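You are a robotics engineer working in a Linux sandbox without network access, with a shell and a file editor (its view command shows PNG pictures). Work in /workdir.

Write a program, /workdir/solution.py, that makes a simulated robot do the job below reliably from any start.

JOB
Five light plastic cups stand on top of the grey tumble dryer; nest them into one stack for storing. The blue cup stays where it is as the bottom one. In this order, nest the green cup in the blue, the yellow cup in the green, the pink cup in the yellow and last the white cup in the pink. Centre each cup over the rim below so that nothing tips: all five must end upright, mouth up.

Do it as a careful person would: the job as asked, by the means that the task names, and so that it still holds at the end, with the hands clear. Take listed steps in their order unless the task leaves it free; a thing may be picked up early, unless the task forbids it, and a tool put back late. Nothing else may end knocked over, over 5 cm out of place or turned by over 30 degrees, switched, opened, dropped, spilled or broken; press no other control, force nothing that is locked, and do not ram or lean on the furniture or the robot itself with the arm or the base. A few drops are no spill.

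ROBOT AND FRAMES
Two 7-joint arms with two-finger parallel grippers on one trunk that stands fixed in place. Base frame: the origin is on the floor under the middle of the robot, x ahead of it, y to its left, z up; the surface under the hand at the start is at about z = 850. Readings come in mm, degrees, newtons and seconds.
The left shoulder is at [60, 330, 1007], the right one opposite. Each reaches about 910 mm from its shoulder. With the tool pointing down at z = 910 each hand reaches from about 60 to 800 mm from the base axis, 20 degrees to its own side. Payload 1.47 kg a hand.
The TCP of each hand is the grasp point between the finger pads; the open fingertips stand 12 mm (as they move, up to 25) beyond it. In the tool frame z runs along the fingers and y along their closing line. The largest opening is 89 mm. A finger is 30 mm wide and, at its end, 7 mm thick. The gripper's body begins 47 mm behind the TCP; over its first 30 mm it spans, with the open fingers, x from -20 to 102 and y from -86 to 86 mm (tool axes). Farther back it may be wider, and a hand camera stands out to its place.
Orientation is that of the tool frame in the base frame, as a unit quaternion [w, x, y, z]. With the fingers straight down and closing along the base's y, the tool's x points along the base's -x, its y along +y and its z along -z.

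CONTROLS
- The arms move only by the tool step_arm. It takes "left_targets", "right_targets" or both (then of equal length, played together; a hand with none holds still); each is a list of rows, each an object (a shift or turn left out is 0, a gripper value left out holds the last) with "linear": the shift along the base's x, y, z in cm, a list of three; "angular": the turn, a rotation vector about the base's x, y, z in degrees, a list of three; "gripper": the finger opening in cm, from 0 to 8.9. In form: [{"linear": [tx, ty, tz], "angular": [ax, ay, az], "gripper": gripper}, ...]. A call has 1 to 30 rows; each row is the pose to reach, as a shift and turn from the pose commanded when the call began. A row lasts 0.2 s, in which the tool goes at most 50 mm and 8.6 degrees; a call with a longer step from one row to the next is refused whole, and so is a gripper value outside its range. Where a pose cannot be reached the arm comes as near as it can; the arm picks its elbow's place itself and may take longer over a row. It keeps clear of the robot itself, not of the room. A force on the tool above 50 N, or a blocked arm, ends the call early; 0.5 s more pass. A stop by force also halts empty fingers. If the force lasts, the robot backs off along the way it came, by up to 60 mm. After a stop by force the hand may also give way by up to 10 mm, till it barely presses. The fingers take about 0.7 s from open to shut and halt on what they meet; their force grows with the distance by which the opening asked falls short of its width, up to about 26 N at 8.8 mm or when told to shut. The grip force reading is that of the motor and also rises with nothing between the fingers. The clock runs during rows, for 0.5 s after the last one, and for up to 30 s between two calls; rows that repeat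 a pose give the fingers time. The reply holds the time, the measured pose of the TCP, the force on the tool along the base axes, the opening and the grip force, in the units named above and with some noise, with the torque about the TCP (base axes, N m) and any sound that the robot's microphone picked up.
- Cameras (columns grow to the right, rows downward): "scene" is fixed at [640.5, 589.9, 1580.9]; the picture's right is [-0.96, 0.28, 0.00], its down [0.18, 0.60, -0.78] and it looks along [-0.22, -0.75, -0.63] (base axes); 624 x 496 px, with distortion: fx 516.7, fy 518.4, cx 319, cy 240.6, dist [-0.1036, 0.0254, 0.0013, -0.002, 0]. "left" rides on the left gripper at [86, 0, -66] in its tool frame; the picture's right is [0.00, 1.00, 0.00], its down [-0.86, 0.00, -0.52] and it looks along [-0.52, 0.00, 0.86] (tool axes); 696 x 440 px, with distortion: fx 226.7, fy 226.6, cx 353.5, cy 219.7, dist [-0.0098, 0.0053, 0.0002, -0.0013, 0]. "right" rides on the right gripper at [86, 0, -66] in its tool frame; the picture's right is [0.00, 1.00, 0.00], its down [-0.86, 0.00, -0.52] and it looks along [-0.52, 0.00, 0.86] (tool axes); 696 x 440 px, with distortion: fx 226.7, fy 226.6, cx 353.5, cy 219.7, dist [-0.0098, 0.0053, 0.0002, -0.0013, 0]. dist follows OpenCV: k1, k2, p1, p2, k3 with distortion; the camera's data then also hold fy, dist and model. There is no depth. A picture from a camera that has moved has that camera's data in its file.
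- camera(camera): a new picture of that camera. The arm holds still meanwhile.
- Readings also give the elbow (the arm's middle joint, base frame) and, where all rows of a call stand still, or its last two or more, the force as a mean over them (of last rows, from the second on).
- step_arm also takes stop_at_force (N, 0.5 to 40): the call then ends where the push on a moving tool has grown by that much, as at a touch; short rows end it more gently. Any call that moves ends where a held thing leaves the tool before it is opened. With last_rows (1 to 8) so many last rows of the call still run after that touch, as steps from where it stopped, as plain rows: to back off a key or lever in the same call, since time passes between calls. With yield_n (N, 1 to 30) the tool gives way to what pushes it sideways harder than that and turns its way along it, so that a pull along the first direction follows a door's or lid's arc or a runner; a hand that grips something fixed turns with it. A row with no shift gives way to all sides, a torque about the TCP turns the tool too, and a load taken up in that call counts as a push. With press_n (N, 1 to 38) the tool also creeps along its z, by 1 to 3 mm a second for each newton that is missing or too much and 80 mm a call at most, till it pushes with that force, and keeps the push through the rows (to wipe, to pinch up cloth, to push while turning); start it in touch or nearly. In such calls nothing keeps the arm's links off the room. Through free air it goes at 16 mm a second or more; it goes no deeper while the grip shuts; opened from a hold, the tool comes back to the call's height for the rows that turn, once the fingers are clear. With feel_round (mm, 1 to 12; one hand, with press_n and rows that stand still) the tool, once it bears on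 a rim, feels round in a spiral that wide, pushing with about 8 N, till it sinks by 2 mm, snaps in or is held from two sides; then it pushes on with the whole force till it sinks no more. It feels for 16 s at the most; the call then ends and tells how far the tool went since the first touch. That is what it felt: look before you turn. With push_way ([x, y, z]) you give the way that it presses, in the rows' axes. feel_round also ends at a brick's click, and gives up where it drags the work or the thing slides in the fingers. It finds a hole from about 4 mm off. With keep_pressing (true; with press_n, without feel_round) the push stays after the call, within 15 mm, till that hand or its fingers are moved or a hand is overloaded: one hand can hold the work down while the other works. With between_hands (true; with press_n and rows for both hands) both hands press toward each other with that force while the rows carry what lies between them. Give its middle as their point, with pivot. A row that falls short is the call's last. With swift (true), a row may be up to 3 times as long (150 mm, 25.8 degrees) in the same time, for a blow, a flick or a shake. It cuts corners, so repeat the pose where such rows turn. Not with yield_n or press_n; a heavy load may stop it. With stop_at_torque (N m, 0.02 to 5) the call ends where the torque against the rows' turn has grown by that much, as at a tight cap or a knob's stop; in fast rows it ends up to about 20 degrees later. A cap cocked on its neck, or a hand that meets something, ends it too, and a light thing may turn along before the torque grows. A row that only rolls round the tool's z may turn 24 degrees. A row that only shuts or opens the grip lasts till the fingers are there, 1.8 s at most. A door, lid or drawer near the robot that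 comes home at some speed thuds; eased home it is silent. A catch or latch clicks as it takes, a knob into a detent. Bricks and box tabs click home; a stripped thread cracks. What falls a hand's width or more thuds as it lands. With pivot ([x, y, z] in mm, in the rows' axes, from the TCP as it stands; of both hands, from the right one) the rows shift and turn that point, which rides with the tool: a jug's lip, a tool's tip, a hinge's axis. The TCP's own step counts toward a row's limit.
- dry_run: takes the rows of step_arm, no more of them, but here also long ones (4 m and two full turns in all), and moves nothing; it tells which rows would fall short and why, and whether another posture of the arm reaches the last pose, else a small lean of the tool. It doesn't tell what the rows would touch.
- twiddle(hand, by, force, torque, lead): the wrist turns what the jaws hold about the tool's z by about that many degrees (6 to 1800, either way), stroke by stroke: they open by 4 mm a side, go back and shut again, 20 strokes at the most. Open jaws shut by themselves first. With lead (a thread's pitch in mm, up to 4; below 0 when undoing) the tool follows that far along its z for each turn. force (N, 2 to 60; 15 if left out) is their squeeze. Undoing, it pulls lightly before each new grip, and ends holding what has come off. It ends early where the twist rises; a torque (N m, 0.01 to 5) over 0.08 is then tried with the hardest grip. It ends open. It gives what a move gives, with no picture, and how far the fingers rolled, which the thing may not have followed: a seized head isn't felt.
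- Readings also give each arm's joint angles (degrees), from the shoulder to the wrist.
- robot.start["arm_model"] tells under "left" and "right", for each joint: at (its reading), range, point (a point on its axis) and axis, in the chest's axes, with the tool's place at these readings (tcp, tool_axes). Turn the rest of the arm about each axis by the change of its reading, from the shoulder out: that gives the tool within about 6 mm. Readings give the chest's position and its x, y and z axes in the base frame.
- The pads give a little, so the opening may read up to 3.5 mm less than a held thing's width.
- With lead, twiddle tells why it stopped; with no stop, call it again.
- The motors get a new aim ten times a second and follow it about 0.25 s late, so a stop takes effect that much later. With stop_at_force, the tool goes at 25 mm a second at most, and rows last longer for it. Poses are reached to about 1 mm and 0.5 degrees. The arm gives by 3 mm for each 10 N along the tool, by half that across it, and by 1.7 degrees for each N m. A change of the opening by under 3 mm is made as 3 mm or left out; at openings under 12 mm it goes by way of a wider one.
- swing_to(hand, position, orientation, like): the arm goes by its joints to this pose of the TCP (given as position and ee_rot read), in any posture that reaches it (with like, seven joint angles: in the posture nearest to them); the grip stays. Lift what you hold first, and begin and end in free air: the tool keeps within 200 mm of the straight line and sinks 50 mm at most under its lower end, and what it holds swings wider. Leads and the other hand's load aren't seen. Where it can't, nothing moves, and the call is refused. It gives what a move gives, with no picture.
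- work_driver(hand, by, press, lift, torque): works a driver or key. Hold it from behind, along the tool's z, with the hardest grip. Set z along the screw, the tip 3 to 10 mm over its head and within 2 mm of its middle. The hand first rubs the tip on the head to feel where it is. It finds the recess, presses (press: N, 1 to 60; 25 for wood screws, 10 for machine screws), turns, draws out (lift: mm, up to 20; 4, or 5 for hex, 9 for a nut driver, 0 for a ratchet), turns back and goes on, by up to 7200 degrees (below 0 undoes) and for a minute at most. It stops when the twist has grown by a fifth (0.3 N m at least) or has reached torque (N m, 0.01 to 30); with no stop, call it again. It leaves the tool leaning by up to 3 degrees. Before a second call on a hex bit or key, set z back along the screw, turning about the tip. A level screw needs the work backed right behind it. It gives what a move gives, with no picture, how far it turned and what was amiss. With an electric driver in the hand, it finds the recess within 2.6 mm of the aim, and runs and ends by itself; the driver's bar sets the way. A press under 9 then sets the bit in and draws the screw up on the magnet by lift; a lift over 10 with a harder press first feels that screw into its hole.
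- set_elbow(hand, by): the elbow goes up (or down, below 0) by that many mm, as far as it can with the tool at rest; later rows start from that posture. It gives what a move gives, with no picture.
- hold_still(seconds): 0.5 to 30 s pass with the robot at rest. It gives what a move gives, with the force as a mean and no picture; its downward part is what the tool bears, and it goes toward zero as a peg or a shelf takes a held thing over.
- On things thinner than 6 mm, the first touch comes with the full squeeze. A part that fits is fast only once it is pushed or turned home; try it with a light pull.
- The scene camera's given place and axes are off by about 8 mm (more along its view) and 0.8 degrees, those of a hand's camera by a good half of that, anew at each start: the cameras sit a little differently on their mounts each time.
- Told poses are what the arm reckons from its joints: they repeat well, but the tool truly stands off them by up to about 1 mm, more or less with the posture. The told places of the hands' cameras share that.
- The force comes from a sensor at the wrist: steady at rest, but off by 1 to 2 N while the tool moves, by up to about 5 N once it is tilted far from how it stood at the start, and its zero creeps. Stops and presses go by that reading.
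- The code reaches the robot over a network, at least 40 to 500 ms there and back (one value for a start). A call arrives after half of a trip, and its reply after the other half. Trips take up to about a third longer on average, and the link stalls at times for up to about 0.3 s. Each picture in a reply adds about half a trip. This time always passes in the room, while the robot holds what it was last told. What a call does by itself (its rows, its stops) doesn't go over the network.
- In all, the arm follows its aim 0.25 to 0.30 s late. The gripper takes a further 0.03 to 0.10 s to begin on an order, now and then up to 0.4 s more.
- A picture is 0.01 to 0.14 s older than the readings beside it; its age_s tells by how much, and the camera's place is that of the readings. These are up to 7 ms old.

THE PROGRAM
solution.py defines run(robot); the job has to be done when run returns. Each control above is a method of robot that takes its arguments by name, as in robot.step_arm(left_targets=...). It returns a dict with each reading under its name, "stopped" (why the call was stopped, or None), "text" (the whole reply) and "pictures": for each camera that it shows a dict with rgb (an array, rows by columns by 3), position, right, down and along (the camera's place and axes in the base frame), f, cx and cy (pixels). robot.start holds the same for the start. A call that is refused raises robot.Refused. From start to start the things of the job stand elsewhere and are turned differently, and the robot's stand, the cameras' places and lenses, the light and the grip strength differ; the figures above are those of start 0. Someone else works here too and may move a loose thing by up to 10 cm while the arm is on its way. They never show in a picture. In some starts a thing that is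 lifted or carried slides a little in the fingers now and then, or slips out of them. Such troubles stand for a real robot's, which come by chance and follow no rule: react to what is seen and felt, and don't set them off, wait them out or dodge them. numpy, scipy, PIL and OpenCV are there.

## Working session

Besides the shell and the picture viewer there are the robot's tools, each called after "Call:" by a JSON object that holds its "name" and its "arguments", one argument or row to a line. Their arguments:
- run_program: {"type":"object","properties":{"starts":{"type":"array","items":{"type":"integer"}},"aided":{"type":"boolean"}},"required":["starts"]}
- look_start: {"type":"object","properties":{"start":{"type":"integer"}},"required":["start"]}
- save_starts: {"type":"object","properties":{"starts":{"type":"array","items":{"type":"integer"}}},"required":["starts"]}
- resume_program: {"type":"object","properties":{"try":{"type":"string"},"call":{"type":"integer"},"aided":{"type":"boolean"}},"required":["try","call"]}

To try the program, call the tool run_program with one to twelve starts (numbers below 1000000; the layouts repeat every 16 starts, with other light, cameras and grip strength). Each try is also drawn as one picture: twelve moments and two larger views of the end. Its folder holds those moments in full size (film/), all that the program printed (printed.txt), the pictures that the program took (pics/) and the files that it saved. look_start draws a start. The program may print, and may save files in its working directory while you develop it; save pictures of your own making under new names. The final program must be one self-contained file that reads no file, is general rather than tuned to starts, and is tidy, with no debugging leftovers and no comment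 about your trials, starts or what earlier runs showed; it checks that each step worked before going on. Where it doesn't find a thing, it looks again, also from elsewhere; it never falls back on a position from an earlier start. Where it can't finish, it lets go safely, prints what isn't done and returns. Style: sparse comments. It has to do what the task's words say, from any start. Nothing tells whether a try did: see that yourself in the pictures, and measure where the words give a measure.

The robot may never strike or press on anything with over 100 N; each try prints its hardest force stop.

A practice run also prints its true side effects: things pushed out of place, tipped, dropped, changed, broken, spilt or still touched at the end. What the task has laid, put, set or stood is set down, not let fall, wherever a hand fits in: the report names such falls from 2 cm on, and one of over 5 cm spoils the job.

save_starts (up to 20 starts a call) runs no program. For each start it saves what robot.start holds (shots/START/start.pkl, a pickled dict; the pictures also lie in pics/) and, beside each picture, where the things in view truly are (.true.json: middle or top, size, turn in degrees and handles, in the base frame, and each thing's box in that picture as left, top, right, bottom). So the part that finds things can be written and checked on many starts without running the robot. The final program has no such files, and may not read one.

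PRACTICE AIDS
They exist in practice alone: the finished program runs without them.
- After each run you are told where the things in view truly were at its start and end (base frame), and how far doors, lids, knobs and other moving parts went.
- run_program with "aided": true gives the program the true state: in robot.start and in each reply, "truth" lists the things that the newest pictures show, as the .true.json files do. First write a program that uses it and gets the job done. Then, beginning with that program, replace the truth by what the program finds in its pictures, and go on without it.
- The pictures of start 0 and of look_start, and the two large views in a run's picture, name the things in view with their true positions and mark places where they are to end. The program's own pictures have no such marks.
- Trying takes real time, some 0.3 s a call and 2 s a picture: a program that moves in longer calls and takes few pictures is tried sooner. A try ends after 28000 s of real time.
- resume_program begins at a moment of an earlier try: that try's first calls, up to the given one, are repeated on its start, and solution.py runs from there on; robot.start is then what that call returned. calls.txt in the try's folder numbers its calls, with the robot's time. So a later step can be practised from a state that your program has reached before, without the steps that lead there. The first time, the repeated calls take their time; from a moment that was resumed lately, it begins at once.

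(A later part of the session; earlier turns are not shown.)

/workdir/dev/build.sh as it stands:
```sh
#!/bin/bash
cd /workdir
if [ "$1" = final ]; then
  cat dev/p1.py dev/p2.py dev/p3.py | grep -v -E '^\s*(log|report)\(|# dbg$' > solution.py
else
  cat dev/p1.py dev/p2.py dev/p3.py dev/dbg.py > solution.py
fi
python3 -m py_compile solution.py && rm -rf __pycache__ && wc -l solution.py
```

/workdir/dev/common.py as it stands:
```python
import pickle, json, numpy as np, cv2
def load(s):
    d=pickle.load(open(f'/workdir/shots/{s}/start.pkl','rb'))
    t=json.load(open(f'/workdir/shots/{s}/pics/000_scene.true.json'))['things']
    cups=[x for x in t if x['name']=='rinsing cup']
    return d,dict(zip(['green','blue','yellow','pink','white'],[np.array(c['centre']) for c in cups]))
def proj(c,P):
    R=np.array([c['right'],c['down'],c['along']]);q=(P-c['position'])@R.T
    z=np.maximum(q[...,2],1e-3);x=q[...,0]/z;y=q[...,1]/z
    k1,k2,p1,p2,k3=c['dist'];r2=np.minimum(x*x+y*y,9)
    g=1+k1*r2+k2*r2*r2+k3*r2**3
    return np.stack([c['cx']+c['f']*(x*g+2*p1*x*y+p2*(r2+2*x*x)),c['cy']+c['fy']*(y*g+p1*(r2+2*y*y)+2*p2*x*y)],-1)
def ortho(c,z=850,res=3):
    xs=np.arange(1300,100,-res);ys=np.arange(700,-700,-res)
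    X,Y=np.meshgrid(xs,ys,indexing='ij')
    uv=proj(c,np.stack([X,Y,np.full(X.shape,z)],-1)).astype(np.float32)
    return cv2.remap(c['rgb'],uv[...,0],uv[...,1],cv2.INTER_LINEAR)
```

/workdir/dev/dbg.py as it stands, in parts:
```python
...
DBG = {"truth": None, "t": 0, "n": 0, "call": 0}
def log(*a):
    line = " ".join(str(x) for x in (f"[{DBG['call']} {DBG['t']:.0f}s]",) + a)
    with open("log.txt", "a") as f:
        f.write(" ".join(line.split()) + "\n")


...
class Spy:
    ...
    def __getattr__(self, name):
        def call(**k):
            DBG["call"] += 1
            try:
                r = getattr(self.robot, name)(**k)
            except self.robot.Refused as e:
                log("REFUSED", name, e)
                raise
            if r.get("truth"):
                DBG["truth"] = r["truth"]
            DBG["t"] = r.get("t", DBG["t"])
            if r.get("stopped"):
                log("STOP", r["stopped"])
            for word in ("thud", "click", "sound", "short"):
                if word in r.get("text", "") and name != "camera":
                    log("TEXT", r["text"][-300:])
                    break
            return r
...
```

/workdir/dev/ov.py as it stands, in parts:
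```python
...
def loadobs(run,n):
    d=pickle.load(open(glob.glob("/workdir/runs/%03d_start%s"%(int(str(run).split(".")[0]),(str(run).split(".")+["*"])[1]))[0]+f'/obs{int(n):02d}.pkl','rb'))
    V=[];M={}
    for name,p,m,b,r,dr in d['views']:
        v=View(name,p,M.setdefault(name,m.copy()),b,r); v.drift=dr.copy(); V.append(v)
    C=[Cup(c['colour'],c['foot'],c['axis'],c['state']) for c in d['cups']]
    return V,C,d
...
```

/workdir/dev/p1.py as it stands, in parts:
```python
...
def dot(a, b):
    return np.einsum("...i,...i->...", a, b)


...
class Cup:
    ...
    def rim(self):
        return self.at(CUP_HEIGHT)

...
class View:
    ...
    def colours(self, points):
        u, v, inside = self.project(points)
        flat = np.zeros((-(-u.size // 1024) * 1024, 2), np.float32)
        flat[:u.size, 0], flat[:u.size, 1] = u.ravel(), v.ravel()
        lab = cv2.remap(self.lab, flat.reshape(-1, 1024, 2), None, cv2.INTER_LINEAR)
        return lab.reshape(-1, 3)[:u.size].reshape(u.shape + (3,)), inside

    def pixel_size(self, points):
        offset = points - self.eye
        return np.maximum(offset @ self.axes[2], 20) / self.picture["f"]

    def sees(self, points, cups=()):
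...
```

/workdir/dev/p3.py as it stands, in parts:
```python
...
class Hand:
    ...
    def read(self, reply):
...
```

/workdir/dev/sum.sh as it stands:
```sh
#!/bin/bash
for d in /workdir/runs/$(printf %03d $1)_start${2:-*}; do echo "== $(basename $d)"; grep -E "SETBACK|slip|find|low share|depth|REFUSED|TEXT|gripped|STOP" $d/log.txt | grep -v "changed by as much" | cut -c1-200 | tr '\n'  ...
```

```bash
cd /workdir && cut -c1-250 runs/004_start0/printed.txt | head -60; cut -c1-250 runs/003_start0/printed.txt | head -40
```

```text
swing 3.0 [379.9, -119.8, 1129.4] [44.2, -50.3, -36.4, 163.2, 99.9, 50.6, -135.5] None
swing 4.3 [449.8, 129.7, 1099.4] [64.4, -8.9, -33.8, 103.1, -4.8, 84.7, -168.7] None
swing 9.7 [450.2, 130.2, 1099.7] [-74.9, -50.1, 63.3, 99.5, 44.7, 103.6, 60.2] None
swing 11.8 [450.0, 130.0, 1099.1] [-14.9, -9.7, 37.9, 103.3, 6.0, 84.5, 2.0] None
swing 13.5 [375.6, -170.9, 1144.2] [20.2, -54.9, -21.8, 160.2, 76.8, 54.8, -107.1] stopped (right hand): the arm was blocked; the commanded pose is now the measured one
left [ 742.   68. 1030.] None -> 15.7 [741.7, 67.4, 1029.8] [-0.3, -0.7, 0.0] 88.8 0.0  [-3.6, 26.8, 27.8, 94.5, -27.3, 17.9, 17.5]
left [742.  68. 926.] None -> 17.1 [741.8, 66.8, 927.1] [0.6, -0.4, 0.0] 88.8 0.2  [5.4, 33.8, 14.6, 98.9, -35.7, 4.1, 26.9]
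left [742.  68. 926.] 70 -> 18.9 [741.9, 67.8, 926.2] [-0.1, -0.6, 0.4] 72.3 17.3  [5.2, 33.8, 14.6, 98.9, -35.6, 4.1, 26.7]
     [([742.0, 68.0, 894.0], 50.0, 0), ([571.0, 2.0, 894.0], -31.0, 0)]
left [ 742.   68. 1040.] None -> 20.4 [741.4, 67.8, 1040.5] [-0.3, 0.0, -0.5] 72.3 17.8  [-5.2, 26.4, 29.9, 93.8, -27.8, 19.3, 17.5]
left [ 571.    2. 1040.] None -> 22.2 [570.7, 1.8, 1039.5] [-0.2, -0.3, -0.8] 72.3 17.8  [-13.4, 1.0, 45.9, 125.3, -4.7, 8.9, 4.4]
     [([571.0, 2.0, 1008.0], 40.0, 0), ([571.0, 2.0, 894.0], -31.0, 0)]
left [572.06    3.696 998.   ] None -> 25.7 [571.6, 3.1, 998.0] [-0.1, -0.3, -0.3] 72.3 17.3  [-7.6, 6.0, 38.0, 127.5, -23.5, 3.0, 19.6]
     [([572.0, 3.0, 966.0], 40.0, 0), ([571.0, 3.0, 894.0], -31.0, 0)]
     [([572.0, 4.0, 993.0], 41.0, 0), ([571.0, 3.0, 894.0], -31.0, 0)]
left [572.59    5.544 998.   ] None -> 29.6 [572.2, 5.2, 997.8] [-0.5, -0.7, -0.4] 72.3 17.5  [-8.4, 6.0, 38.6, 127.7, -22.5, 2.8, 18.5]
     [([573.0, 5.0, 966.0], 41.0, 0), ([572.0, 4.0, 894.0], -31.0, 0)]
     [([572.0, 5.0, 994.0], 40.0, 0), ([572.0, 4.0, 894.0], -31.0, 0)]
left [574.12    7.392 998.   ] None -> 33.8 [574.0, 7.0, 997.6] [-0.5, -0.6, -0.2] 72.3 17.9  [-8.8, 6.1, 38.9, 127.6, -22.0, 2.8, 17.8]
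     [([574.0, 7.0, 966.0], 40.0, 0), ([573.0, 6.0, 894.0], -31.0, 0)]
     [([574.0, 7.0, 993.0], 40.0, 0), ([573.0, 6.0, 894.0], -31.0, 0)]
left [575.65  10.24 998.  ] None -> 37.9 [574.9, 10.1, 997.6] [-0.3, -0.6, -0.4] 72.3 17.7  [-9.8, 6.0, 39.7, 127.9, -20.3, 2.6, 16.0]
     [([575.0, 10.0, 966.0], 41.0, 0), ([575.0, 9.0, 894.0], -32.0, 0)]
     [([576.0, 9.0, 993.0], 41.0, 0), ([575.0, 9.0, 894.0], -32.0, 0)]
left [578.18   14.088 998.   ] None -> 41.4 [578.2, 13.4, 1014.3] [-0.2, -0.5, 0.3] 72.3 18.1 stopped in row 6 (left hand): the force on the tool changed  [-14.8, 4.2, 45.4, 127.2, -10.7, 4.8, 7.5]
     [([578.0, 14.0, 982.0], 41.0, 0), ([575.0, 9.0, 894.0], -32.0, 0)]
     [([578.0, 13.0, 993.0], 41.0, 0), ([575.0, 9.0, 894.0], -32.0, 0)]
left [578.71   14.936 998.   ] None -> 44.7 [578.4, 15.2, 1014.4] [-0.4, -0.1, 0.7] 72.3 17.4 stopped in row 6 (left hand): the force on the tool changed  [-15.2, 4.1, 45.7, 127.4, -9.6, 4.7, 6.4]
     [([579.0, 15.0, 982.0], 41.0, 0), ([575.0, 9.0, 894.0], -32.0, 0)]
     [([579.0, 14.0, 993.0], 41.0, 0), ([575.0, 9.0, 894.0], -32.0, 0)]
left [576.696   7.94  998.   ] None -> 48.6 [576.6, 7.9, 997.7] [-0.2, -0.5, -0.4] 72.3 17.4  [-9.3, 6.6, 39.1, 127.3, -22.1, 2.8, 17.5]
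     [([577.0, 8.0, 966.0], 41.0, 0), ([575.0, 8.0, 894.0], -32.0, 0)]
     [([577.0, 8.0, 993.0], 41.0, 0), ([575.0, 8.0, 894.0], -32.0, 0)]
left [577.544   6.41  998.   ] None -> 52.6 [577.3, 5.7, 998.0] [-0.4, -0.8, -0.5] 72.3 17.5  [-8.9, 6.9, 38.8, 126.7, -23.4, 3.1, 18.7]
     [([577.0, 5.0, 966.0], 41.0, 0), ([576.0, 7.0, 894.0], -32.0, 0)]
     [([578.0, 7.0, 992.0], 41.0, 0), ([576.0, 7.0, 894.0], -32.0, 0)]
left [579.392   4.88  998.   ] None -> 56.2 [579.5, 5.3, 1010.0] [-0.3, -0.9, 0.1] 72.3 17.2 stopped in row 7 (left hand): the force on the tool changed  [-11.6, 6.0, 42.2, 125.8, -19.1, 4.9, 15.0]
     [([582.0, 4.0, 978.0], 41.0, 3), ([582.0, 3.0, 894.0], -31.0, 0)]
     [([582.0, 3.0, 993.0], 41.0, 3), ([582.0, 3.0, 894.0], -31.0, 0)]
left [5.8624e+02 3.5000e-01 9.9800e+02] None -> 59.5 [586.0, -0.5, 1013.8] [0.0, -0.7, 0.4] 72.3 17.4 stopped in row 6 (left hand): the force on the tool changed  [-10.0, 7.5, 40.8, 123.6, -21.5, 6.0, 17.0]
     [([589.0, -2.0, 982.0], 41.0, 3), ([582.0, 3.0, 894.0], -31.0, 0)]
     [([589.0, 0.0, 993.0], 41.0, 3), ([582.0, 3.0, 894.0], -31.0, 0)]
left [ 5.87088e+02 -1.80000e-01  9.98000e+02] None -> 62.9 [587.1, -0.2, 1013.6] [-0.4, -0.8, 0.8] 72.3 18.0 stopped in row 6 (left hand): the force on the tool changed  [-9.9, 7.6, 40.6, 123.4, -21.5, 6.1, 16.8]
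     [([590.0, -1.0, 982.0], 41.0, 3), ([582.0, 3.0, 894.0], -31.0, 0)]
     [([589.0, -1.0, 993.0], 41.0, 3), ([582.0, 3.0, 894.0], -31.0, 0)]
left [ 5.87936e+02 -7.10000e-01  9.98000e+02] None -> 66.2 [588.0, -0.4, 1013.7] [-0.9, -0.4, 0.6] 72.3 17.4 stopped in row 6 (left hand): the force on the tool changed  [-9.6, 7.8, 40.3, 123.2, -21.7, 6.2, 17.0]
     [([590.0, -2.0, 982.0], 41.0, 3), ([582.0, 2.0, 894.0], -31.0, 0)]
     [([590.0, -2.0, 993.0], 41.0, 3), ([582.0, 2.0, 894.0], -31.0, 0)]
left [ 421.   79. 1000.] None -> 2.0 [420.8, 79.4, 1000.3] [-0.5, 0.3, 0.2] 88.8 0.0  [43.5, -6.9, -8.3, 119.0, -1.1, 67.9, -144.3]
left [421.  79. 930.] None -> 3.0 [420.7, 79.4, 929.5] [-0.3, 0.3, 0.1] 88.8 0.1  [43.0, -3.2, -8.1, 127.0, -0.5, 56.3, -144.7]
left [421.  79. 930.] 70 -> 4.6 [420.5, 79.4, 930.0] [-0.2, 0.0, 0.1] 73.3 17.8  [43.0, -3.3, -8.1, 127.0, -0.6, 56.4, -144.6]
left [ 421.   79. 1050.] None -> 5.8 [420.5, 79.2, 1049.7] [0.3, -0.4, -0.5] 73.3 17.9  [42.4, -7.7, -7.1, 111.6, -1.0, 76.2, -144.3]
left [ 571.    2. 1050.] None -> 7.3 [571.1, 1.7, 1050.2] [0.0, -0.1, -0.2] 73.3 18.1  [39.6, 28.8, -10.6, 64.7, 5.1, 87.0, -149.9]
left [571.   2. 945.] None -> 9.9 [571.5, 1.5, 984.1] [-0.2, -0.2, 0.2] 73.3 17.8 stopped in row 5 (left hand): the force on the tool changed  [39.6, 27.6, -9.4, 77.4, 4.5, 75.4, -149.8]
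     [([572.0, 1.0, 894.0], -31.0, 0), ([572.0, 1.0, 948.0], -68.0, 0)]
left [571.   2. 945.] None -> 12.5 [570.7, 2.1, 983.9] [0.0, -0.2, 0.3] 73.3 18.1 stopped in row 6 (left hand): the force on the tool changed  [39.7, 27.4, -9.6, 77.7, 4.5, 75.3, -145.0]
     [([571.0, 2.0, 894.0], -26.0, 0), ([571.0, 2.0, 948.0], -63.0, 0)]
left [571.   2. 945.] None -> 15.1 [570.8, 2.3, 984.0] [0.2, 0.1, 0.5] 73.3 17.9 stopped in row 6 (left hand): the force on the tool changed  [39.8, 27.4, -9.7, 77.8, 4.6, 75.2, -139.8]
     [([571.0, 2.0, 894.0], -21.0, 0), ([571.0, 2.0, 948.0], -58.0, 0)]
left [571.   2. 945.] None -> 17.7 [571.7, 1.5, 983.9] [0.2, 0.1, -0.1] 73.3 17.6 stopped in row 6 (left hand): the force on the tool changed  [39.9, 27.5, -9.8, 77.7, 4.7, 75.1, -134.9]
     [([572.0, 2.0, 894.0], -16.0, 0), ([572.0, 2.0, 948.0], -53.0, 0)]
left [571.   2. 945.] None -> 20.3 [570.2, 2.6, 983.5] [-0.1, 0.0, 0.5] 73.3 17.9 stopped in row 6 (left hand): the force on the tool changed  [40.1, 27.2, -10.0, 78.1, 4.7, 75.1, -130.1]
     [([571.0, 3.0, 894.0], -11.0, 0), ([571.0, 3.0, 948.0], -48.0, 0)]
left [571.   2. 945.] None -> 22.9 [572.0, 1.4, 983.9] [0.2, 0.4, 0.1] 73.3 18.4 stopped in row 6 (left hand): the force on the tool changed  [40.1, 27.7, -10.1, 77.3, 4.8, 75.5, -125.2]
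     [([572.0, 2.0, 894.0], -7.0, 0), ([572.0, 2.0, 948.0], -43.0, 0)]
left [571.   2. 945.] None -> 25.5 [570.7, 1.7, 983.6] [0.1, 0.0, 0.2] 73.3 18.1 stopped in row 5 (left hand): the force on the tool changed  [40.3, 27.6, -10.3, 77.5, 4.9, 75.5, -120.2]
     [([571.0, 2.0, 894.0], -2.0, 0), ([571.0, 2.0, 948.0], -38.0, 0)]
left [571.   2. 945.] None -> 27.9 [570.8, 3.5, 983.6] [-0.3, 0.2, 0.2] 73.3 18.1 stopped in row 5 (left hand): the force on the tool changed  [40.5, 27.1, -10.6, 78.4, 4.8, 74.8, -115.3]
     [([571.0, 4.0, 894.0], 3.0, 0), ([571.0, 4.0, 948.0], -33.0, 0)]
left [571.   2. 945.] None -> 30.4 [571.3, 0.9, 983.5] [-0.3, 0.1, 0.2] 73.3 17.4 stopped in row 6 (left hand): the force on the tool changed  [40.7, 27.6, -10.7, 77.6, 5.0, 75.2, -110.1]
     [([571.0, 1.0, 894.0], 8.0, 0), ([572.0, 1.0, 948.0], -28.0, 0)]
left [571.   2. 945.] None -> 32.4 [571.1, 0.7, 983.0] [-0.4, 0.2, 0.4] 73.3 18.1 stopped in row 7 (left hand): the force on the tool changed  [40.5, 27.5, -10.4, 77.9, 4.9, 74.8, -110.1]
     [([571.0, 1.0, 894.0], 8.0, 0), ([571.0, 1.0, 948.0], -28.0, 0)]
left [ 571.    2. 1050.] None -> 33.5 [570.4, 2.5, 1050.8] [-0.4, 0.0, -0.4] 73.3 18.0  [39.1, 28.2, -9.7, 65.6, 4.6, 86.5, -109.7]
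     [([570.0, 3.0, 962.0], 8.0, 1), ([570.0, 3.0, 1016.0], -28.0, 1)]
left [571.   4. 945.] None -> 39.1 [570.6, 4.5, 944.5] [-0.4, 0.1, -0.1] 73.3 17.8  [38.9, 27.7, -8.3, 83.6, 4.1, 69.0, -110.0]
     [([480.0, 40.0, 884.0], 61.0, 86), ([570.0, 5.0, 910.0], -28.0, 1)]
     [([480.0, 40.0, 884.0], 61.0, 86), ([570.0, 5.0, 1016.0], -28.0, 1)]
left [480.  44. 945.] None -> 45.5 [480.2, 44.1, 998.1] [-0.4, 0.0, -0.1] 73.3 17.8 stopped in row 12 (left hand): the force on the tool changed [42.7, 6.4, -9.0, 104.3, 1.0, 69.4, -106.6]
     [([481.0, 48.0, 883.0], 64.0, 86), ([479.0, 44.0, 963.0], -29.0, 3)]
     [([481.0, 48.0, 883.0], 64.0, 86), ([478.0, 44.0, 1016.0], -29.0, 3)]
left [481.  54. 945.] None -> 50.5 [481.2, 54.4, 997.2] [-0.3, 0.0, -0.3] 73.3 17.8 stopped in row 12 (left hand): the force on the tool changed [41.2, 5.4, -8.3, 105.5, 0.8, 69.1, -107.4]
     [([479.0, 48.0, 883.0], 64.0, 86), ([479.0, 54.0, 963.0], -29.0, 4)]
     [([479.0, 48.0, 883.0], 64.0, 86), ([478.0, 55.0, 1017.0], -29.0, 4)]
left [479.  56. 945.] None -> 56.1 [478.0, 55.5, 997.1] [-0.4, -0.2, -0.4] 73.3 17.6 stopped in row 13 (left hand): the force on the tool changed [40.3, 4.8, -7.3, 106.3, 0.6, 68.9, -107.2]
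     [([478.0, 48.0, 883.0], 64.0, 86), ([475.0, 55.0, 963.0], -29.0, 5)]
     [([478.0, 48.0, 883.0], 64.0, 86), ([475.0, 56.0, 1017.0], -29.0, 5)]
```

```bash
cd /workdir && python3 dev/ov.py 9.6:35:p 9.6:34:p
```

```text
(no output)
```

View /tmp/v.png

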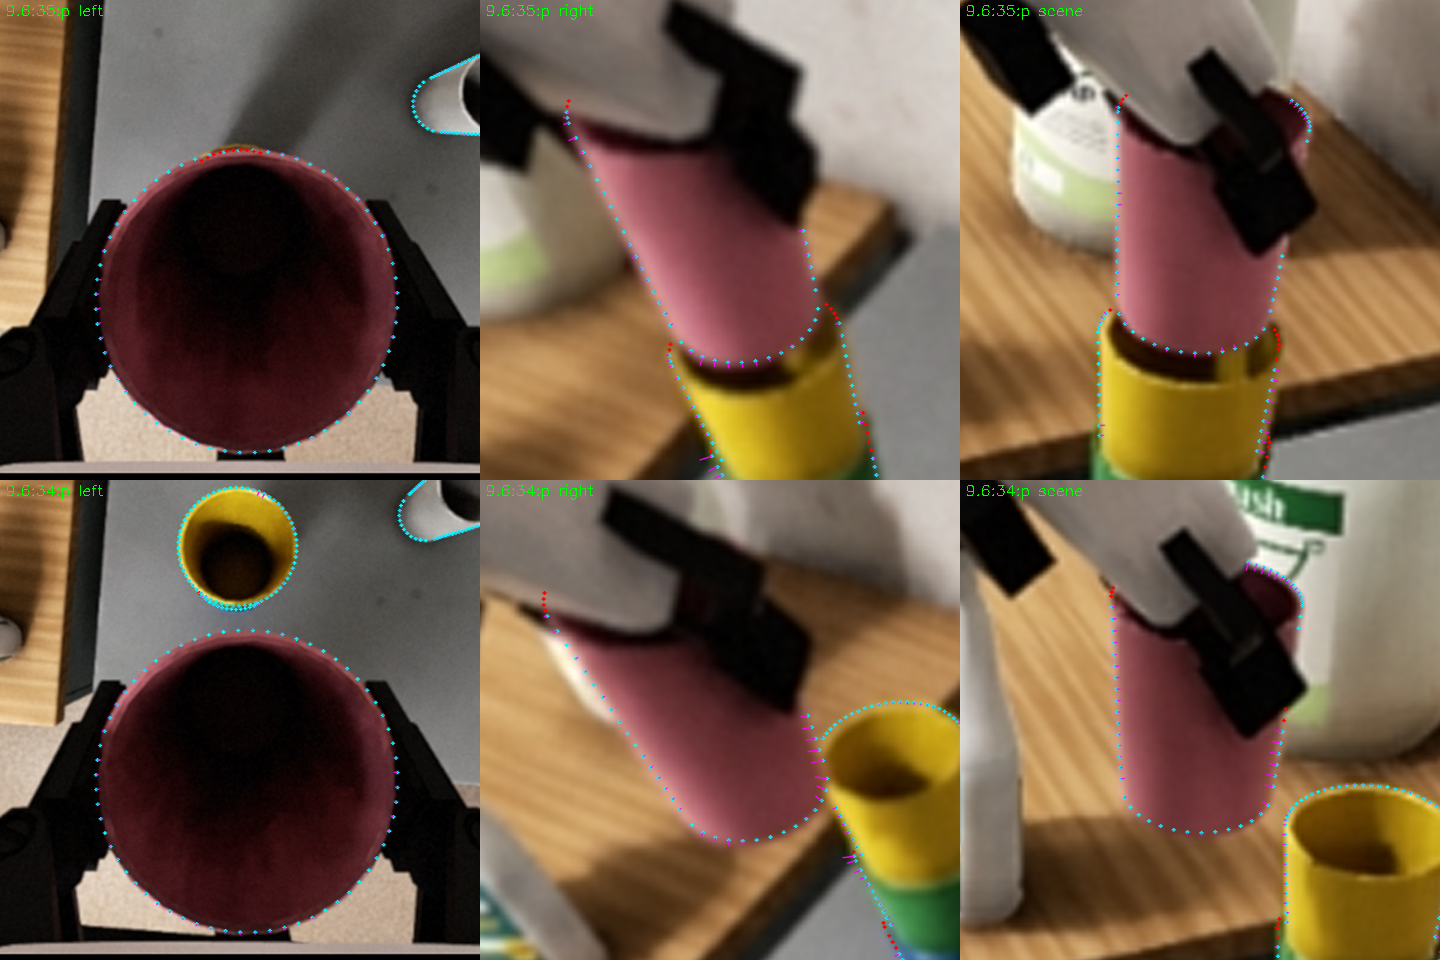

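```bash
cd /workdir && python3 - <<'E'
s=open('dev/dbg.py').read()
s=s.replace('''            if r.get("stopped"):
                log("STOP", r["stopped"])
''','''            if r.get("stopped"):
                log("STOP", r["stopped"][:90], "at", r.get("left_position"), r.get("right_position"), "grip before", DBG.get("grip"))
            if "left_grasp_force" in r:
                DBG["grip"] = (r["left_grasp_force"], r["right_grasp_force"])
''')
s=s.replace('''log("TEXT", r["text"][-300:])''','''log("TEXT", word)''')
open('dev/dbg.py','w').write(s)
E
dev/build.sh
```

```text
1311 solution.py
```

Call:
{"name": "run_program", "arguments": {
  "starts": [8,9,10,11,12,13,14,15],
  "aided": true
}}

```text
start 8: the program ran to its end; ended at 248 s after 152 calls; force stops 0; side effects: none; picture: runs/010_start8/film.png
truly, at the start (base frame, mm): rinsing cup middle [540.0, 246.0, 894.0], turned -4.0 degrees; rinsing cup middle [629.0, -5.0, 894.0], turned -136.0 degrees; rinsing cup middle [388.0, 4.0, 894.0], turned -123.0 degrees; rinsing cup middle [883.0, -26.0, 894.0], turned -153.0 degrees; rinsing cup middle [532.0, -161.0, 894.0], turned 156.0 degrees
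truly, at the end (base frame, mm): rinsing cup middle [628.0, -5.0, 946.0], turned -16.0 degrees; rinsing cup middle [628.0, -5.0, 894.0], turned -136.0 degrees; rinsing cup middle [629.0, -4.0, 998.0], turned -142.0 degrees; rinsing cup middle [629.0, -4.0, 1051.0], turned 177.0 degrees; rinsing cup middle [629.0, -4.0, 1102.0], turned -178.0 degrees
truly, parts that move: tumble dryer program dial turns from 0 (shut) to 315 (open) degrees: -0 at the start, -0 to -0 on the way, -0 at the end; tumble dryer water tank slides from 0 (shut) to 200 (open) mm: 0 at the start, 0 to 0 on the way, 0 at the end; spray bottle trigger turns from 0 (shut) to 20 (open) degrees: -0 at the start, -0 to -0 on the way, -0 at the end
The five cups are nested.

start 9: the program ran to its end; ended at 284 s after 150 calls; force stops 0; side effects: none; picture: runs/010_start9/film.png
truly, at the start (base frame, mm): rinsing cup middle [780.0, 61.0, 894.0], turned 168.0 degrees; rinsing cup middle [650.0, -39.0, 894.0], turned -151.0 degrees; rinsing cup middle [489.0, 20.0, 894.0], turned -108.0 degrees; rinsing cup middle [825.0, -94.0, 894.0], turned 161.0 degrees; rinsing cup middle [472.0, -295.0, 894.0], turned 140.0 degrees
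truly, at the end (base frame, mm): rinsing cup middle [650.0, -38.0, 945.0], turned 156.0 degrees; rinsing cup middle [649.0, -39.0, 894.0], turned -152.0 degrees; rinsing cup middle [650.0, -38.0, 997.0], turned -148.0 degrees; rinsing cup middle [651.0, -37.0, 1048.0], turned 158.0 degrees; rinsing cup middle [651.0, -37.0, 1100.0], turned 179.0 degrees
truly, parts that move: tumble dryer power button slides from 0 (shut) to 2 (open) mm: -0 at the start, -0 to -0 on the way, -0 at the end; tumble dryer program dial turns from 0 (shut) to 315 (open) degrees: -0 at the start, -0 to -0 on the way, -0 at the end; tumble dryer start button slides from 0 (shut) to 2 (open) mm: -0 at the start, -0 to -0 on the way, -0 at the end; tumble dryer water tank slides from 0 (shut) to 200 (open) mm: 0 at the start, 0 to 0 on the way, 0 at the end; spray bottle trigger turns from 0 (shut) to 20 (open) degrees: -0 at the start, -0 to -0 on the way, -0 at the end; refill pump slides from 0 (shut) to 30 (open) mm: -0 at the start, -0 to -0 on the way, -0 at the end
The five cups are nested.

start 10: the program ran to its end; ended at 235 s after 148 calls; force stops 0; side effects: none; picture: runs/010_start10/film.png
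truly, at the start (base frame, mm): rinsing cup middle [778.0, 88.0, 894.0], turned -104.0 degrees; rinsing cup middle [715.0, -35.0, 894.0], turned -45.0 degrees; rinsing cup middle [597.0, 36.0, 894.0], turned 136.0 degrees; rinsing cup middle [905.0, -109.0, 894.0], turned 163.0 degrees; rinsing cup middle [694.0, -197.0, 894.0], turned -162.0 degrees
truly, at the end (base frame, mm): rinsing cup middle [715.0, -34.0, 945.0], turned -117.0 degrees; rinsing cup middle [715.0, -34.0, 894.0], turned -44.0 degrees; rinsing cup middle [715.0, -34.0, 996.0], turned 118.0 degrees; rinsing cup middle [715.0, -34.0, 1047.0], turned 174.0 degrees; rinsing cup middle [715.0, -33.0, 1101.0], turned -146.0 degrees
truly, parts that move: tumble dryer power button slides from 0 (shut) to 2 (open) mm: -0 at the start, -0 to -0 on the way, -0 at the end; tumble dryer start button slides from 0 (shut) to 2 (open) mm: -0 at the start, -0 to -0 on the way, -0 at the end; tumble dryer program dial turns from 0 (shut) to 315 (open) degrees: -0 at the start, -0 to -0 on the way, -0 at the end; tumble dryer water tank slides from 0 (shut) to 200 (open) mm: 0 at the start, 0 to 0 on the way, 0 at the end; spray bottle trigger turns from 0 (shut) to 20 (open) degrees: -0 at the start, -0 to -0 on the way, -0 at the end; refill pump slides from 0 (shut) to 30 (open) mm: -0 at the start, -0 to -0 on the way, -0 at the end
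The five cups are nested.

start 11: the program ran to its end; ended at 235 s after 155 calls; force stops 0; side effects: none; picture: runs/010_start11/film.png
truly, at the start (base frame, mm): rinsing cup middle [798.0, 18.0, 894.0], turned 162.0 degrees; rinsing cup middle [654.0, -86.0, 894.0], turned 148.0 degrees; rinsing cup middle [575.0, 35.0, 894.0], turned -39.0 degrees; rinsing cup middle [814.0, -213.0, 894.0], turned -4.0 degrees; rinsing cup middle [377.0, -345.0, 894.0], turned -66.0 degrees
truly, at the end (base frame, mm): rinsing cup middle [655.0, -85.0, 946.0], turned 170.0 degrees; rinsing cup middle [655.0, -85.0, 894.0], turned 147.0 degrees; rinsing cup middle [655.0, -85.0, 997.0], turned -42.0 degrees; rinsing cup middle [654.0, -85.0, 1049.0], turned -8.0 degrees; rinsing cup middle [654.0, -84.0, 1102.0], turned -14.0 degrees
truly, parts that move: tumble dryer program dial turns from 0 (shut) to 315 (open) degrees: -0 at the start, -0 to -0 on the way, -0 at the end; tumble dryer power button slides from 0 (shut) to 2 (open) mm: -0 at the start, -0 to -0 on the way, -0 at the end; tumble dryer start button slides from 0 (shut) to 2 (open) mm: -0 at the start, -0 to -0 on the way, -0 at the end; tumble dryer water tank slides from 0 (shut) to 200 (open) mm: 0 at the start, 0 to 0 on the way, 0 at the end; spray bottle trigger turns from 0 (shut) to 20 (open) degrees: -0 at the start, -0 to -0 on the way, -0 at the end; refill pump slides from 0 (shut) to 30 (open) mm: -0 at the start, -0 to -0 on the way, -0 at the end
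The five cups are nested.

start 12: the program ran to its end; ended at 321 s after 175 calls; force stops 0; side effects: none; picture: runs/010_start12/film.png
truly, at the start (base frame, mm): rinsing cup middle [542.0, 139.0, 894.0], turned 93.0 degrees; rinsing cup middle [626.0, 1.0, 894.0], turned -26.0 degrees; rinsing cup middle [371.0, -29.0, 894.0], turned 39.0 degrees; rinsing cup middle [824.0, 78.0, 894.0], turned 103.0 degrees; rinsing cup middle [530.0, -197.0, 894.0], turned 24.0 degrees; tumble dryer program dial middle [474.0, 183.0, 776.0], turned to -0.0 degrees (shut 0.0, open 315.0); tumble dryer power button middle [370.0, 68.0, 760.0], slid to -0.0 (shut 0.0, open 2.0); tumble dryer start button middle [296.0, -6.0, 760.0], slid to -0.0 (shut 0.0, open 2.0)
truly, at the end (base frame, mm): rinsing cup middle [626.0, 1.0, 946.0], turned 86.0 degrees; rinsing cup middle [626.0, 1.0, 894.0], turned -24.0 degrees; rinsing cup middle [626.0, 1.0, 997.0], turned 60.0 degrees; rinsing cup middle [626.0, 1.0, 1049.0], turned 88.0 degrees; rinsing cup middle [626.0, 1.0, 1101.0], turned 36.0 degrees
truly, parts that move: tumble dryer program dial turns from 0 (shut) to 315 (open) degrees: -0 at the start, -0 to -0 on the way, -0 at the end; tumble dryer power button slides from 0 (shut) to 2 (open) mm: -0 at the start, -0 to -0 on the way, -0 at the end; tumble dryer start button slides from 0 (shut) to 2 (open) mm: -0 at the start, -0 to -0 on the way, -0 at the end; tumble dryer water tank slides from 0 (shut) to 200 (open) mm: 0 at the start, 0 to 0 on the way, 0 at the end; spray bottle trigger turns from 0 (shut) to 20 (open) degrees: -0 at the start, -0 to -0 on the way, -0 at the end; refill pump slides from 0 (shut) to 30 (open) mm: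 -0 at the start, -0 to -0 on the way, -0 at the end
Trying again: the white cup is no longer seen or felt in the fingers.
The five cups are nested.

start 13: the program ran to its end; ended at 234 s after 148 calls; force stops 0; side effects: none; picture: runs/010_start13/film.png
truly, at the start (base frame, mm): rinsing cup middle [639.0, 49.0, 894.0], turned -48.0 degrees; rinsing cup middle [747.0, -87.0, 894.0], turned 109.0 degrees; rinsing cup middle [588.0, -214.0, 894.0], turned -167.0 degrees; rinsing cup middle [815.0, 125.0, 894.0], turned 27.0 degrees; rinsing cup middle [822.0, -261.0, 894.0], turned -58.0 degrees; spray bottle trigger middle [650.0, 336.0, 1075.0], turned to -0.0 degrees (shut 0.0, open 20.0); spray bottle middle [650.0, 300.0, 985.0], turned -90.0 degrees
truly, at the end (base frame, mm): rinsing cup middle [747.0, -86.0, 946.0], turned -65.0 degrees; rinsing cup middle [747.0, -86.0, 894.0], turned 109.0 degrees; rinsing cup middle [747.0, -86.0, 998.0], turned -143.0 degrees; rinsing cup middle [746.0, -86.0, 1049.0], turned -10.0 degrees; rinsing cup middle [745.0, -86.0, 1103.0], turned -49.0 degrees; spray bottle trigger middle [650.0, 336.0, 1075.0], turned to -0.0 degrees (shut 0.0, open 20.0); spray bottle middle [650.0, 300.0, 985.0], turned -90.0 degrees
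truly, parts that move: spray bottle trigger turns from 0 (shut) to 20 (open) degrees: -0 at the start, -0 to -0 on the way, -0 at the end; tumble dryer water tank slides from 0 (shut) to 200 (open) mm: 0 at the start, 0 to 0 on the way, 0 at the end; tumble dryer program dial turns from 0 (shut) to 315 (open) degrees: -0 at the start, -0 to -0 on the way, -0 at the end; refill pump slides from 0 (shut) to 30 (open) mm: -0 at the start, -0 to -0 on the way, -0 at the end
The five cups are nested.

start 14: the program ran to its end; ended at 236 s after 156 calls; force stops 0; side effects: none; picture: runs/010_start14/film.png
truly, at the start (base frame, mm): rinsing cup middle [713.0, 184.0, 894.0], turned 40.0 degrees; rinsing cup middle [630.0, -15.0, 894.0], turned -176.0 degrees; rinsing cup middle [489.0, -99.0, 894.0], turned 120.0 degrees; rinsing cup middle [769.0, 19.0, 894.0], turned 55.0 degrees; rinsing cup middle [678.0, -179.0, 894.0], turned -43.0 degrees; tumble dryer start button middle [367.0, -77.0, 760.0], slid to -0.0 (shut 0.0, open 2.0)
truly, at the end (base frame, mm): rinsing cup middle [631.0, -14.0, 947.0], turned 19.0 degrees; rinsing cup middle [631.0, -14.0, 894.0], turned -176.0 degrees; rinsing cup middle [631.0, -14.0, 998.0], turned 116.0 degrees; rinsing cup middle [630.0, -14.0, 1050.0], turned 63.0 degrees; rinsing cup middle [630.0, -13.0, 1103.0], turned -31.0 degrees
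truly, parts that move: tumble dryer start button slides from 0 (shut) to 2 (open) mm: -0 at the start, -0 to -0 on the way, -0 at the end; tumble dryer program dial turns from 0 (shut) to 315 (open) degrees: -0 at the start, -0 to -0 on the way, -0 at the end; tumble dryer water tank slides from 0 (shut) to 200 (open) mm: 0 at the start, 0 to 0 on the way, 0 at the end; spray bottle trigger turns from 0 (shut) to 20 (open) degrees: -0 at the start, -0 to -0 on the way, -0 at the end
The five cups are nested.

start 15: the program ran to its end; ended at 238 s after 144 calls; force stops 0; side effects: none; picture: runs/010_start15/film.png
truly, at the start (base frame, mm): rinsing cup middle [725.0, 223.0, 894.0], turned -53.0 degrees; rinsing cup middle [676.0, -37.0, 894.0], turned -145.0 degrees; rinsing cup middle [496.0, -45.0, 894.0], turned 64.0 degrees; rinsing cup middle [834.0, -62.0, 894.0], turned 88.0 degrees; rinsing cup middle [631.0, -242.0, 894.0], turned 30.0 degrees
truly, at the end (base frame, mm): rinsing cup middle [677.0, -36.0, 945.0], turned -72.0 degrees; rinsing cup middle [677.0, -36.0, 894.0], turned -146.0 degrees; rinsing cup middle [678.0, -36.0, 996.0], turned 53.0 degrees; rinsing cup middle [678.0, -36.0, 1048.0], turned 111.0 degrees; rinsing cup middle [679.0, -35.0, 1102.0], turned 44.0 degrees
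truly, parts that move: tumble dryer program dial turns from 0 (shut) to 315 (open) degrees: -0 at the start, -0 to -0 on the way, -0 at the end; tumble dryer water tank slides from 0 (shut) to 200 (open) mm: 0 at the start, 0 to 0 on the way, 0 at the end; spray bottle trigger turns from 0 (shut) to 20 (open) degrees: -0 at the start, -0 to -0 on the way, -0 at the end
The five cups are nested.
```

```bash
cd /workdir && dev/sum.sh 10 | cut -c1-1200; grep -B8 -A14 SETBACK runs/010_start12/log.txt | cut -c1-260
```

```text
== 010_start10
[0 0s] find white 0.78 [ 698.7 -199.2 850. ]; [29 61s] gripped 73.2 69.2; [43 78s] depth 36.6 False; [60 107s] gripped 73.2 69.2; [74 125s] depth 35.6 True; [91 156s] gripped 72.8 69.2; [105 175s] depth 36.6 False; [122 203s] gripped 71.5 69.2; [140 224s] depth 34.8 True; 
== 010_start11
[0 0s] find white 0.84 [ 379.8 -347.5 850. ]; [34 65s] gripped 71.5 69.2; [48 82s] depth 38.1 False; [65 110s] gripped 71.5 69.2; [79 126s] depth 36.2 False; [98 155s] gripped 71.5 69.2; [112 174s] depth 35.3 True; [131 204s] gripped 72.8 69.2; [145 223s] depth 37.1 True; 
== 010_start12
[0 0s] find white 0.89 [ 526.9 -195. 850. ]; [29 66s] gripped 71.7 69.2; [43 86s] depth 36.2 True; [60 118s] gripped 72.0 69.2; [74 141s] depth 37.2 False; [91 182s] gripped 72.9 69.2; [109 208s] depth 37.2 False; [126 240s] gripped 73.2 69.2; [128 242s] low share white 0.46; [128 242s] SETBACK the white cup is no longer seen or felt in the fingers; [153 287s] gripped 71.7 69.2; [167 308s] depth 37.6 False; 
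== 010_start13
[0 0s] find white 0.85 [ 827.4 -262.3 850. ]; [29 64s] gripped 72.4 69.2; [43 80s] depth 36.9 False; [60 109s] gripped 72.1 69.2; [74 126s] depth 36.7 False; [95 160s] gripped 73.1 69.2; [109 178s] depth 36.9 False; [126 205s] gripped 73.1 69.2; [140 223s] depth 34.7 True; 
== 010_start14
[0 0s] find white 0.86 [ 680.5 -181.4 850. ]; [29 60s] gripped 73.2 69.2; [43 78s] depth 35.2 True; [60 110s] gripped 71.7 69.2; [74 127s] depth 37.2 False; [91 156s] gripped 72.9 69.2; [117 180s] depth 37.8 False; [134 207s] gripped 73.2 69.2; [136 209s] slip? [-0. 0. -3.6] [-0.1 -0.2 -0. ] True; [148 226s] depth 37.0 False; 
== 010_start15
[0 0s] find white 0.89 [ 627.6 -241.2 850. ]; [29 60s] gripped 73.1 69.2; [43 78s] depth 36.4 True; [60 106s] gripped 73.1 69.2; [74 124s] depth 37.7 False; [91 160s] gripped 72.5 69.2; [98 168s] slip? [-0.7 1.5 -0.8] [-1.4 -2.6 -0.1] True; [105 179s] depth 36.9 False; [122 208s] gripped 73.1 69.2; [129 216s] slip? [ 0.5 -0.6 -4.2] [ 7.2 6. -0.8] False; [136 227s] depth 35.5 True; 
== 010_start8
[0 0s] find white 0.9 [ 534.6 -160.9 850. ]; [29 60s] gripped 71.6 69.2; [43 79s] depth 35.8 True; [60 107s] gripped 73.3 69.2; [74 126s] depth 36.6 False; [91 158s] gripped 72.8 69.2; [105 179s] depth 35.1 True; [130 217s] gripped 72.8 69.2; [144 237s] depth 36.9 False; 
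== 010_start9
[0 0s] find white 0.91 [ 473.1 -295.3 850. ]; [32 74s] gripped 72.8 69.2; [46 97s] depth 35.5 True; [63 130s] gripped 72.8 69.2; [77 153s] depth 36.7 True; [96 189s] gripped 72.4 69.2; [110 213s] depth 36.6 True; [128 247s] gripped 72.4 69.2; [142 271s] depth 36.2 True; 
[117 219s] obs 24 lrs b:0.71(-0.2,1.6,-0.0) g:0.66(0.0,1.9,-1.3)L1.3/0 y:0.79(-0.1,2.1,-1.1)L0.4/0 p:0.98(-0.1,1.0,-0.8)L1.2/0 w:0.98(-0.4,1.2,0.0)
[117 219s] plan white left nest [ -0. 0.5 2.8 -8.3 -66.2 26.3 0. -32.3 -29.9 15. -31.8 626.4 1.2] [0.5] [205. 83. 33. 95. 308. 39. 47. 39.] [5.]
[117 219s] plan white right nest [ -0.2 35.6 -6.8 -47. 24. 22.2 0. 35.5 25.3 -17.1 -40.1 626.4 1.2] [1.4] [191. 81. 37. 223. 308. 18. 42. 39.] [5.5]
[121 230s] obs 25 ls b:0.85(-1.0,1.1,-0.0) g:0.92(-0.1,2.4,-1.3)L1.3/0 y:0.98(0.6,5.0,-1.1)L0.4/0 p:1.0(-0.3,1.3,-0.8)L1.2/0 w:1.0(-0.5,1.8,0.0)
[123 233s] obs 26 l b:-(-1.0,1.1,-0.0) g:-(-0.1,2.4,-1.3)L1.3/0 y:-(0.6,5.0,-1.1)L0.4/0 p:-(-0.3,1.3,-0.8)L1.2/0 w:1.0(-0.6,2.0,0.0) ['pink']
[126 240s] gripped 73.2 69.2
[128 242s] low share white 0.46
[128 242s] obs 27 l b:-(-1.0,1.1,-0.0) g:-(-0.1,2.4,-1.3)L1.3/0 y:-(0.6,5.0,-1.1)L0.4/0 p:-(-0.3,1.3,-0.8)L1.2/0 w:0.4(0.3,2.7,0.2)L0.0/0 ['pink', 'white']
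[128 242s] SETBACK the white cup is no longer seen or felt in the fingers
[128 242s] carry stand [-49.5 0.8 -5.7 5.5 474.6 -23.8] [0.] [227. 58. 68. 129. 357. 106. 50. 40.]
[133 248s] obs 28 lrs b:0.68(-1.6,1.5,-0.0) g:0.73(-1.2,1.3,-1.3)L1.3/0 y:0.85(-0.1,4.8,-1.1)L0.4/0 p:0.95(-1.2,1.0,-0.8)L1.2/0 w:0.57(-0.5,2.2,0.1)L0.5/0
[136 256s] STOP stopped in row 11 (left hand): the force on the tool changed by as much as was asked; the at [473.3, -23.2, 924.4] [400.9, -269.4, 1287.3] grip before (20.8, 0.1)
[136 256s] resync [-0.3 0.2 10.3 -0. 0. -0.1]
[136 256s] set down [-0.4 0.1 0.3]
[139 261s] travel left [ -0.1 -4.9 -1.5 -4.7 -2.2 -0.4 0. 2.5 17.2 -20.6 1.6 12.3] [0.] [339. 188. 84. 224. 303. 237. 47. 40.] [1.4]
[141 267s] q err [ 1. -0.4 -0.3 0.3 -1.5 -0.3 1.1]
[144 267s] obs 29 lrs b:0.66(-0.4,1.6,-0.0) g:0.68(-0.0,2.2,-1.3)L1.3/0 y:0.81(-0.2,2.4,-1.1)L0.4/0 p:0.98(-0.3,1.1,-0.8)L1.2/0 w:0.87(0.3,1.6,0.0)
[144 267s] plan white left nest [ 0. -16.1 -21.8 -33.7 -71.4 21.3 0. -29.4 -7.7 -2.8 -76. 626.2 1.4] [2.4] [266. 82. 28. 184. 302. 16. 46. 38.] [5.5]
[144 267s] plan white right nest [ -0.1 -0.5 -14.3 -49.2 42.5 24.3 0. 37. -19.2 -2.4 -7.8 626.2 1.4] [0.5] [252. 88. 38. 197. 308. 28. 45. 39.] [4.8]
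[148 277s] obs 30 rs b:0.78(-2.1,0.8,-0.0) g:0.84(-1.5,0.4,-1.3)L1.3/0 y:0.96(-0.0,4.6,-1.1)L0.4/0 p:1.0(-1.1,0.8,-0.8)L1.2/0 w:0.97(-0.3,1.4,0.0)
[150 280s] obs 31 r b:0.74(-2.5,0.8,-0.0) g:-(0.4,-0.7,-1.3)L1.3/0 y:-(-0.0,4.6,-1.1)L0.4/0 p:-(-1.1,0.8,-0.8)L1.2/0 w:0.87(-0.1,1.0,0.0) ['pink']
[153 287s] gripped 71.7 69.2
[155 289s] obs 32 r b:0.73(-1.8,0.7,-0.0) g:-(0.5,-1.1,-1.3)L1.3/0 y:-(-0.0,4.6,-1.1)L0.4/0 p:-(-1.1,0.8,-0.8)L1.2/0 w:0.91(-0.6,0.9,0.7)L0.1/0 ['pink']
```

```bash
cd /workdir && python3 dev/ov.py 10.12:26:w 10.12:27:w 10.12:28:w 10.12:32:w
```

```text
(no output)
```

View /tmp/v.png

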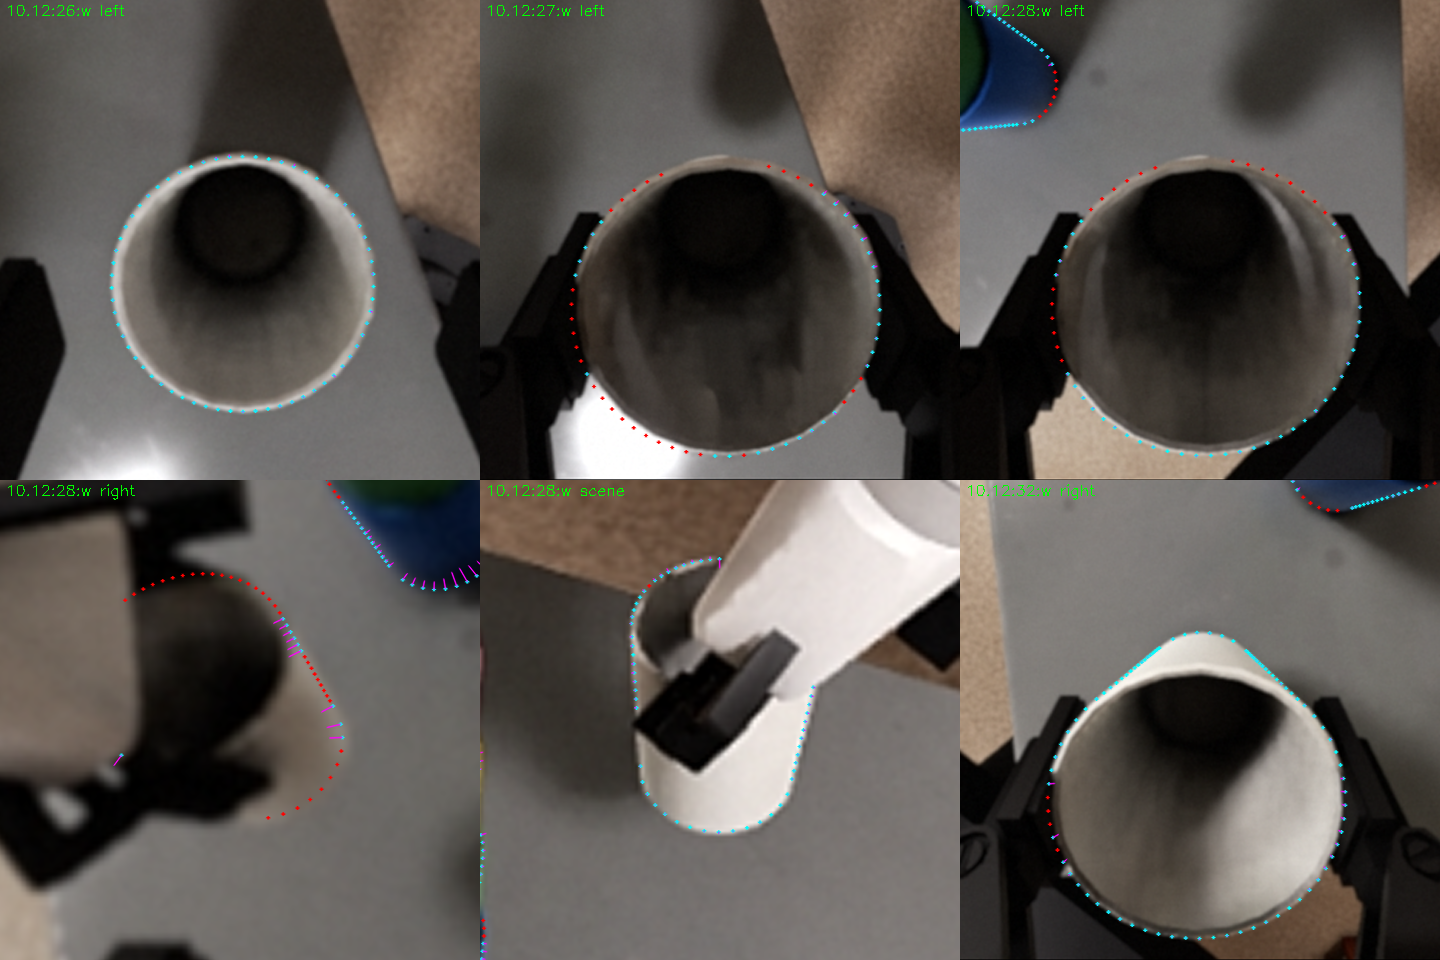

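```bash
cd /workdir && cp -r dev dev_v1 && cat > dev/t_lip.py <<'E'
import sys; sys.path.insert(0,'/workdir/dev')
from ov import *
import collections
res=collections.defaultdict(list)
for run in ['9.4','9.7','10.8','10.9','10.10','10.11','10.12','10.13','10.14','10.15']:
    for n in range(2,30):
        try: V,C,d=loadobs(run,n)
        except Exception: break
        for v in V:
            for c in C:
                if c.state not in('standing','held') or (c.colour=='blue' and n>7): continue
                eh=dot(v.eye-c.foot,c.axis); tw=v.eye-c.foot-eh*c.axis; far=np.linalg.norm(tw); f=tw/far; s=np.cross(c.axis,f)
                if eh<100 or far<45: continue
                a=np.radians(np.linspace(-30,30,9)); out=np.cos(a)[:,None]*f+np.sin(a)[:,None]*s
                r=np.arange(24,38,.1); P=c.rim+r[None,:,None]*out[:,None]
                if not v.sees(P[:,[0,-1]],[o for o in C if o is not c]).all(): continue
                L=v.colours(P)[0][...,0].mean(0); size=v.pixel_size(c.rim[None])[0]
                k=max(2,int(round(size*10*.75))); 
                if k>35: continue
                g=L[2*k:]-L[:-2*k]; i=np.argmax(g)
                el=np.degrees(np.arctan2(eh-88,far))
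                res[(v.name=='scene', 0 if size<.6 else 1 if size<1.2 else 2 if size<2 else 3,c.colour=='white')].append((r[i+k],g[i],size,el))
for k in sorted(res):
    a=np.array(res[k]); print(k,len(a),'r %.2f +- %.2f'%(np.median(a[:,0]),a[:,0].std()),'g %.0f min %.0f'%(np.median(a[:,1]),np.percentile(a[:,1],5)),'size %.2f el %.0f'%(np.median(a[:,2]),np.median(a[:,3])))
E
python3 dev/t_lip.py
```

```text
(False, 0, False) 75 r 33.80 +- 0.43 g 24 min 10 size 0.40 el 48
(False, 0, True) 19 r 33.60 +- 0.51 g 37 min 19 size 0.38 el 57
(False, 1, False) 76 r 34.10 +- 0.31 g 35 min 11 size 0.79 el 50
(False, 1, True) 38 r 34.00 +- 0.33 g 35 min 13 size 0.79 el 42
(False, 2, False) 3 r 32.80 +- 0.62 g 25 min 20 size 1.47 el 38
(False, 2, True) 34 r 33.75 +- 0.82 g 40 min 28 size 1.70 el 79
(False, 3, False) 248 r 33.00 +- 0.79 g 19 min 9 size 2.63 el 46
(False, 3, True) 175 r 34.00 +- 0.61 g 29 min 12 size 2.41 el 47
(True, 1, False) 1 r 34.40 +- 0.00 g 24 min 24 size 1.18 el 48
(True, 2, False) 239 r 33.80 +- 0.57 g 35 min 17 size 1.57 el 50
(True, 2, True) 107 r 34.30 +- 0.73 g 26 min 11 size 1.87 el 44
(True, 3, False) 6 r 33.30 +- 0.08 g 20 min 18 size 2.01 el 35
(True, 3, True) 32 r 34.30 +- 0.31 g 27 min 18 size 2.07 el 41
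```

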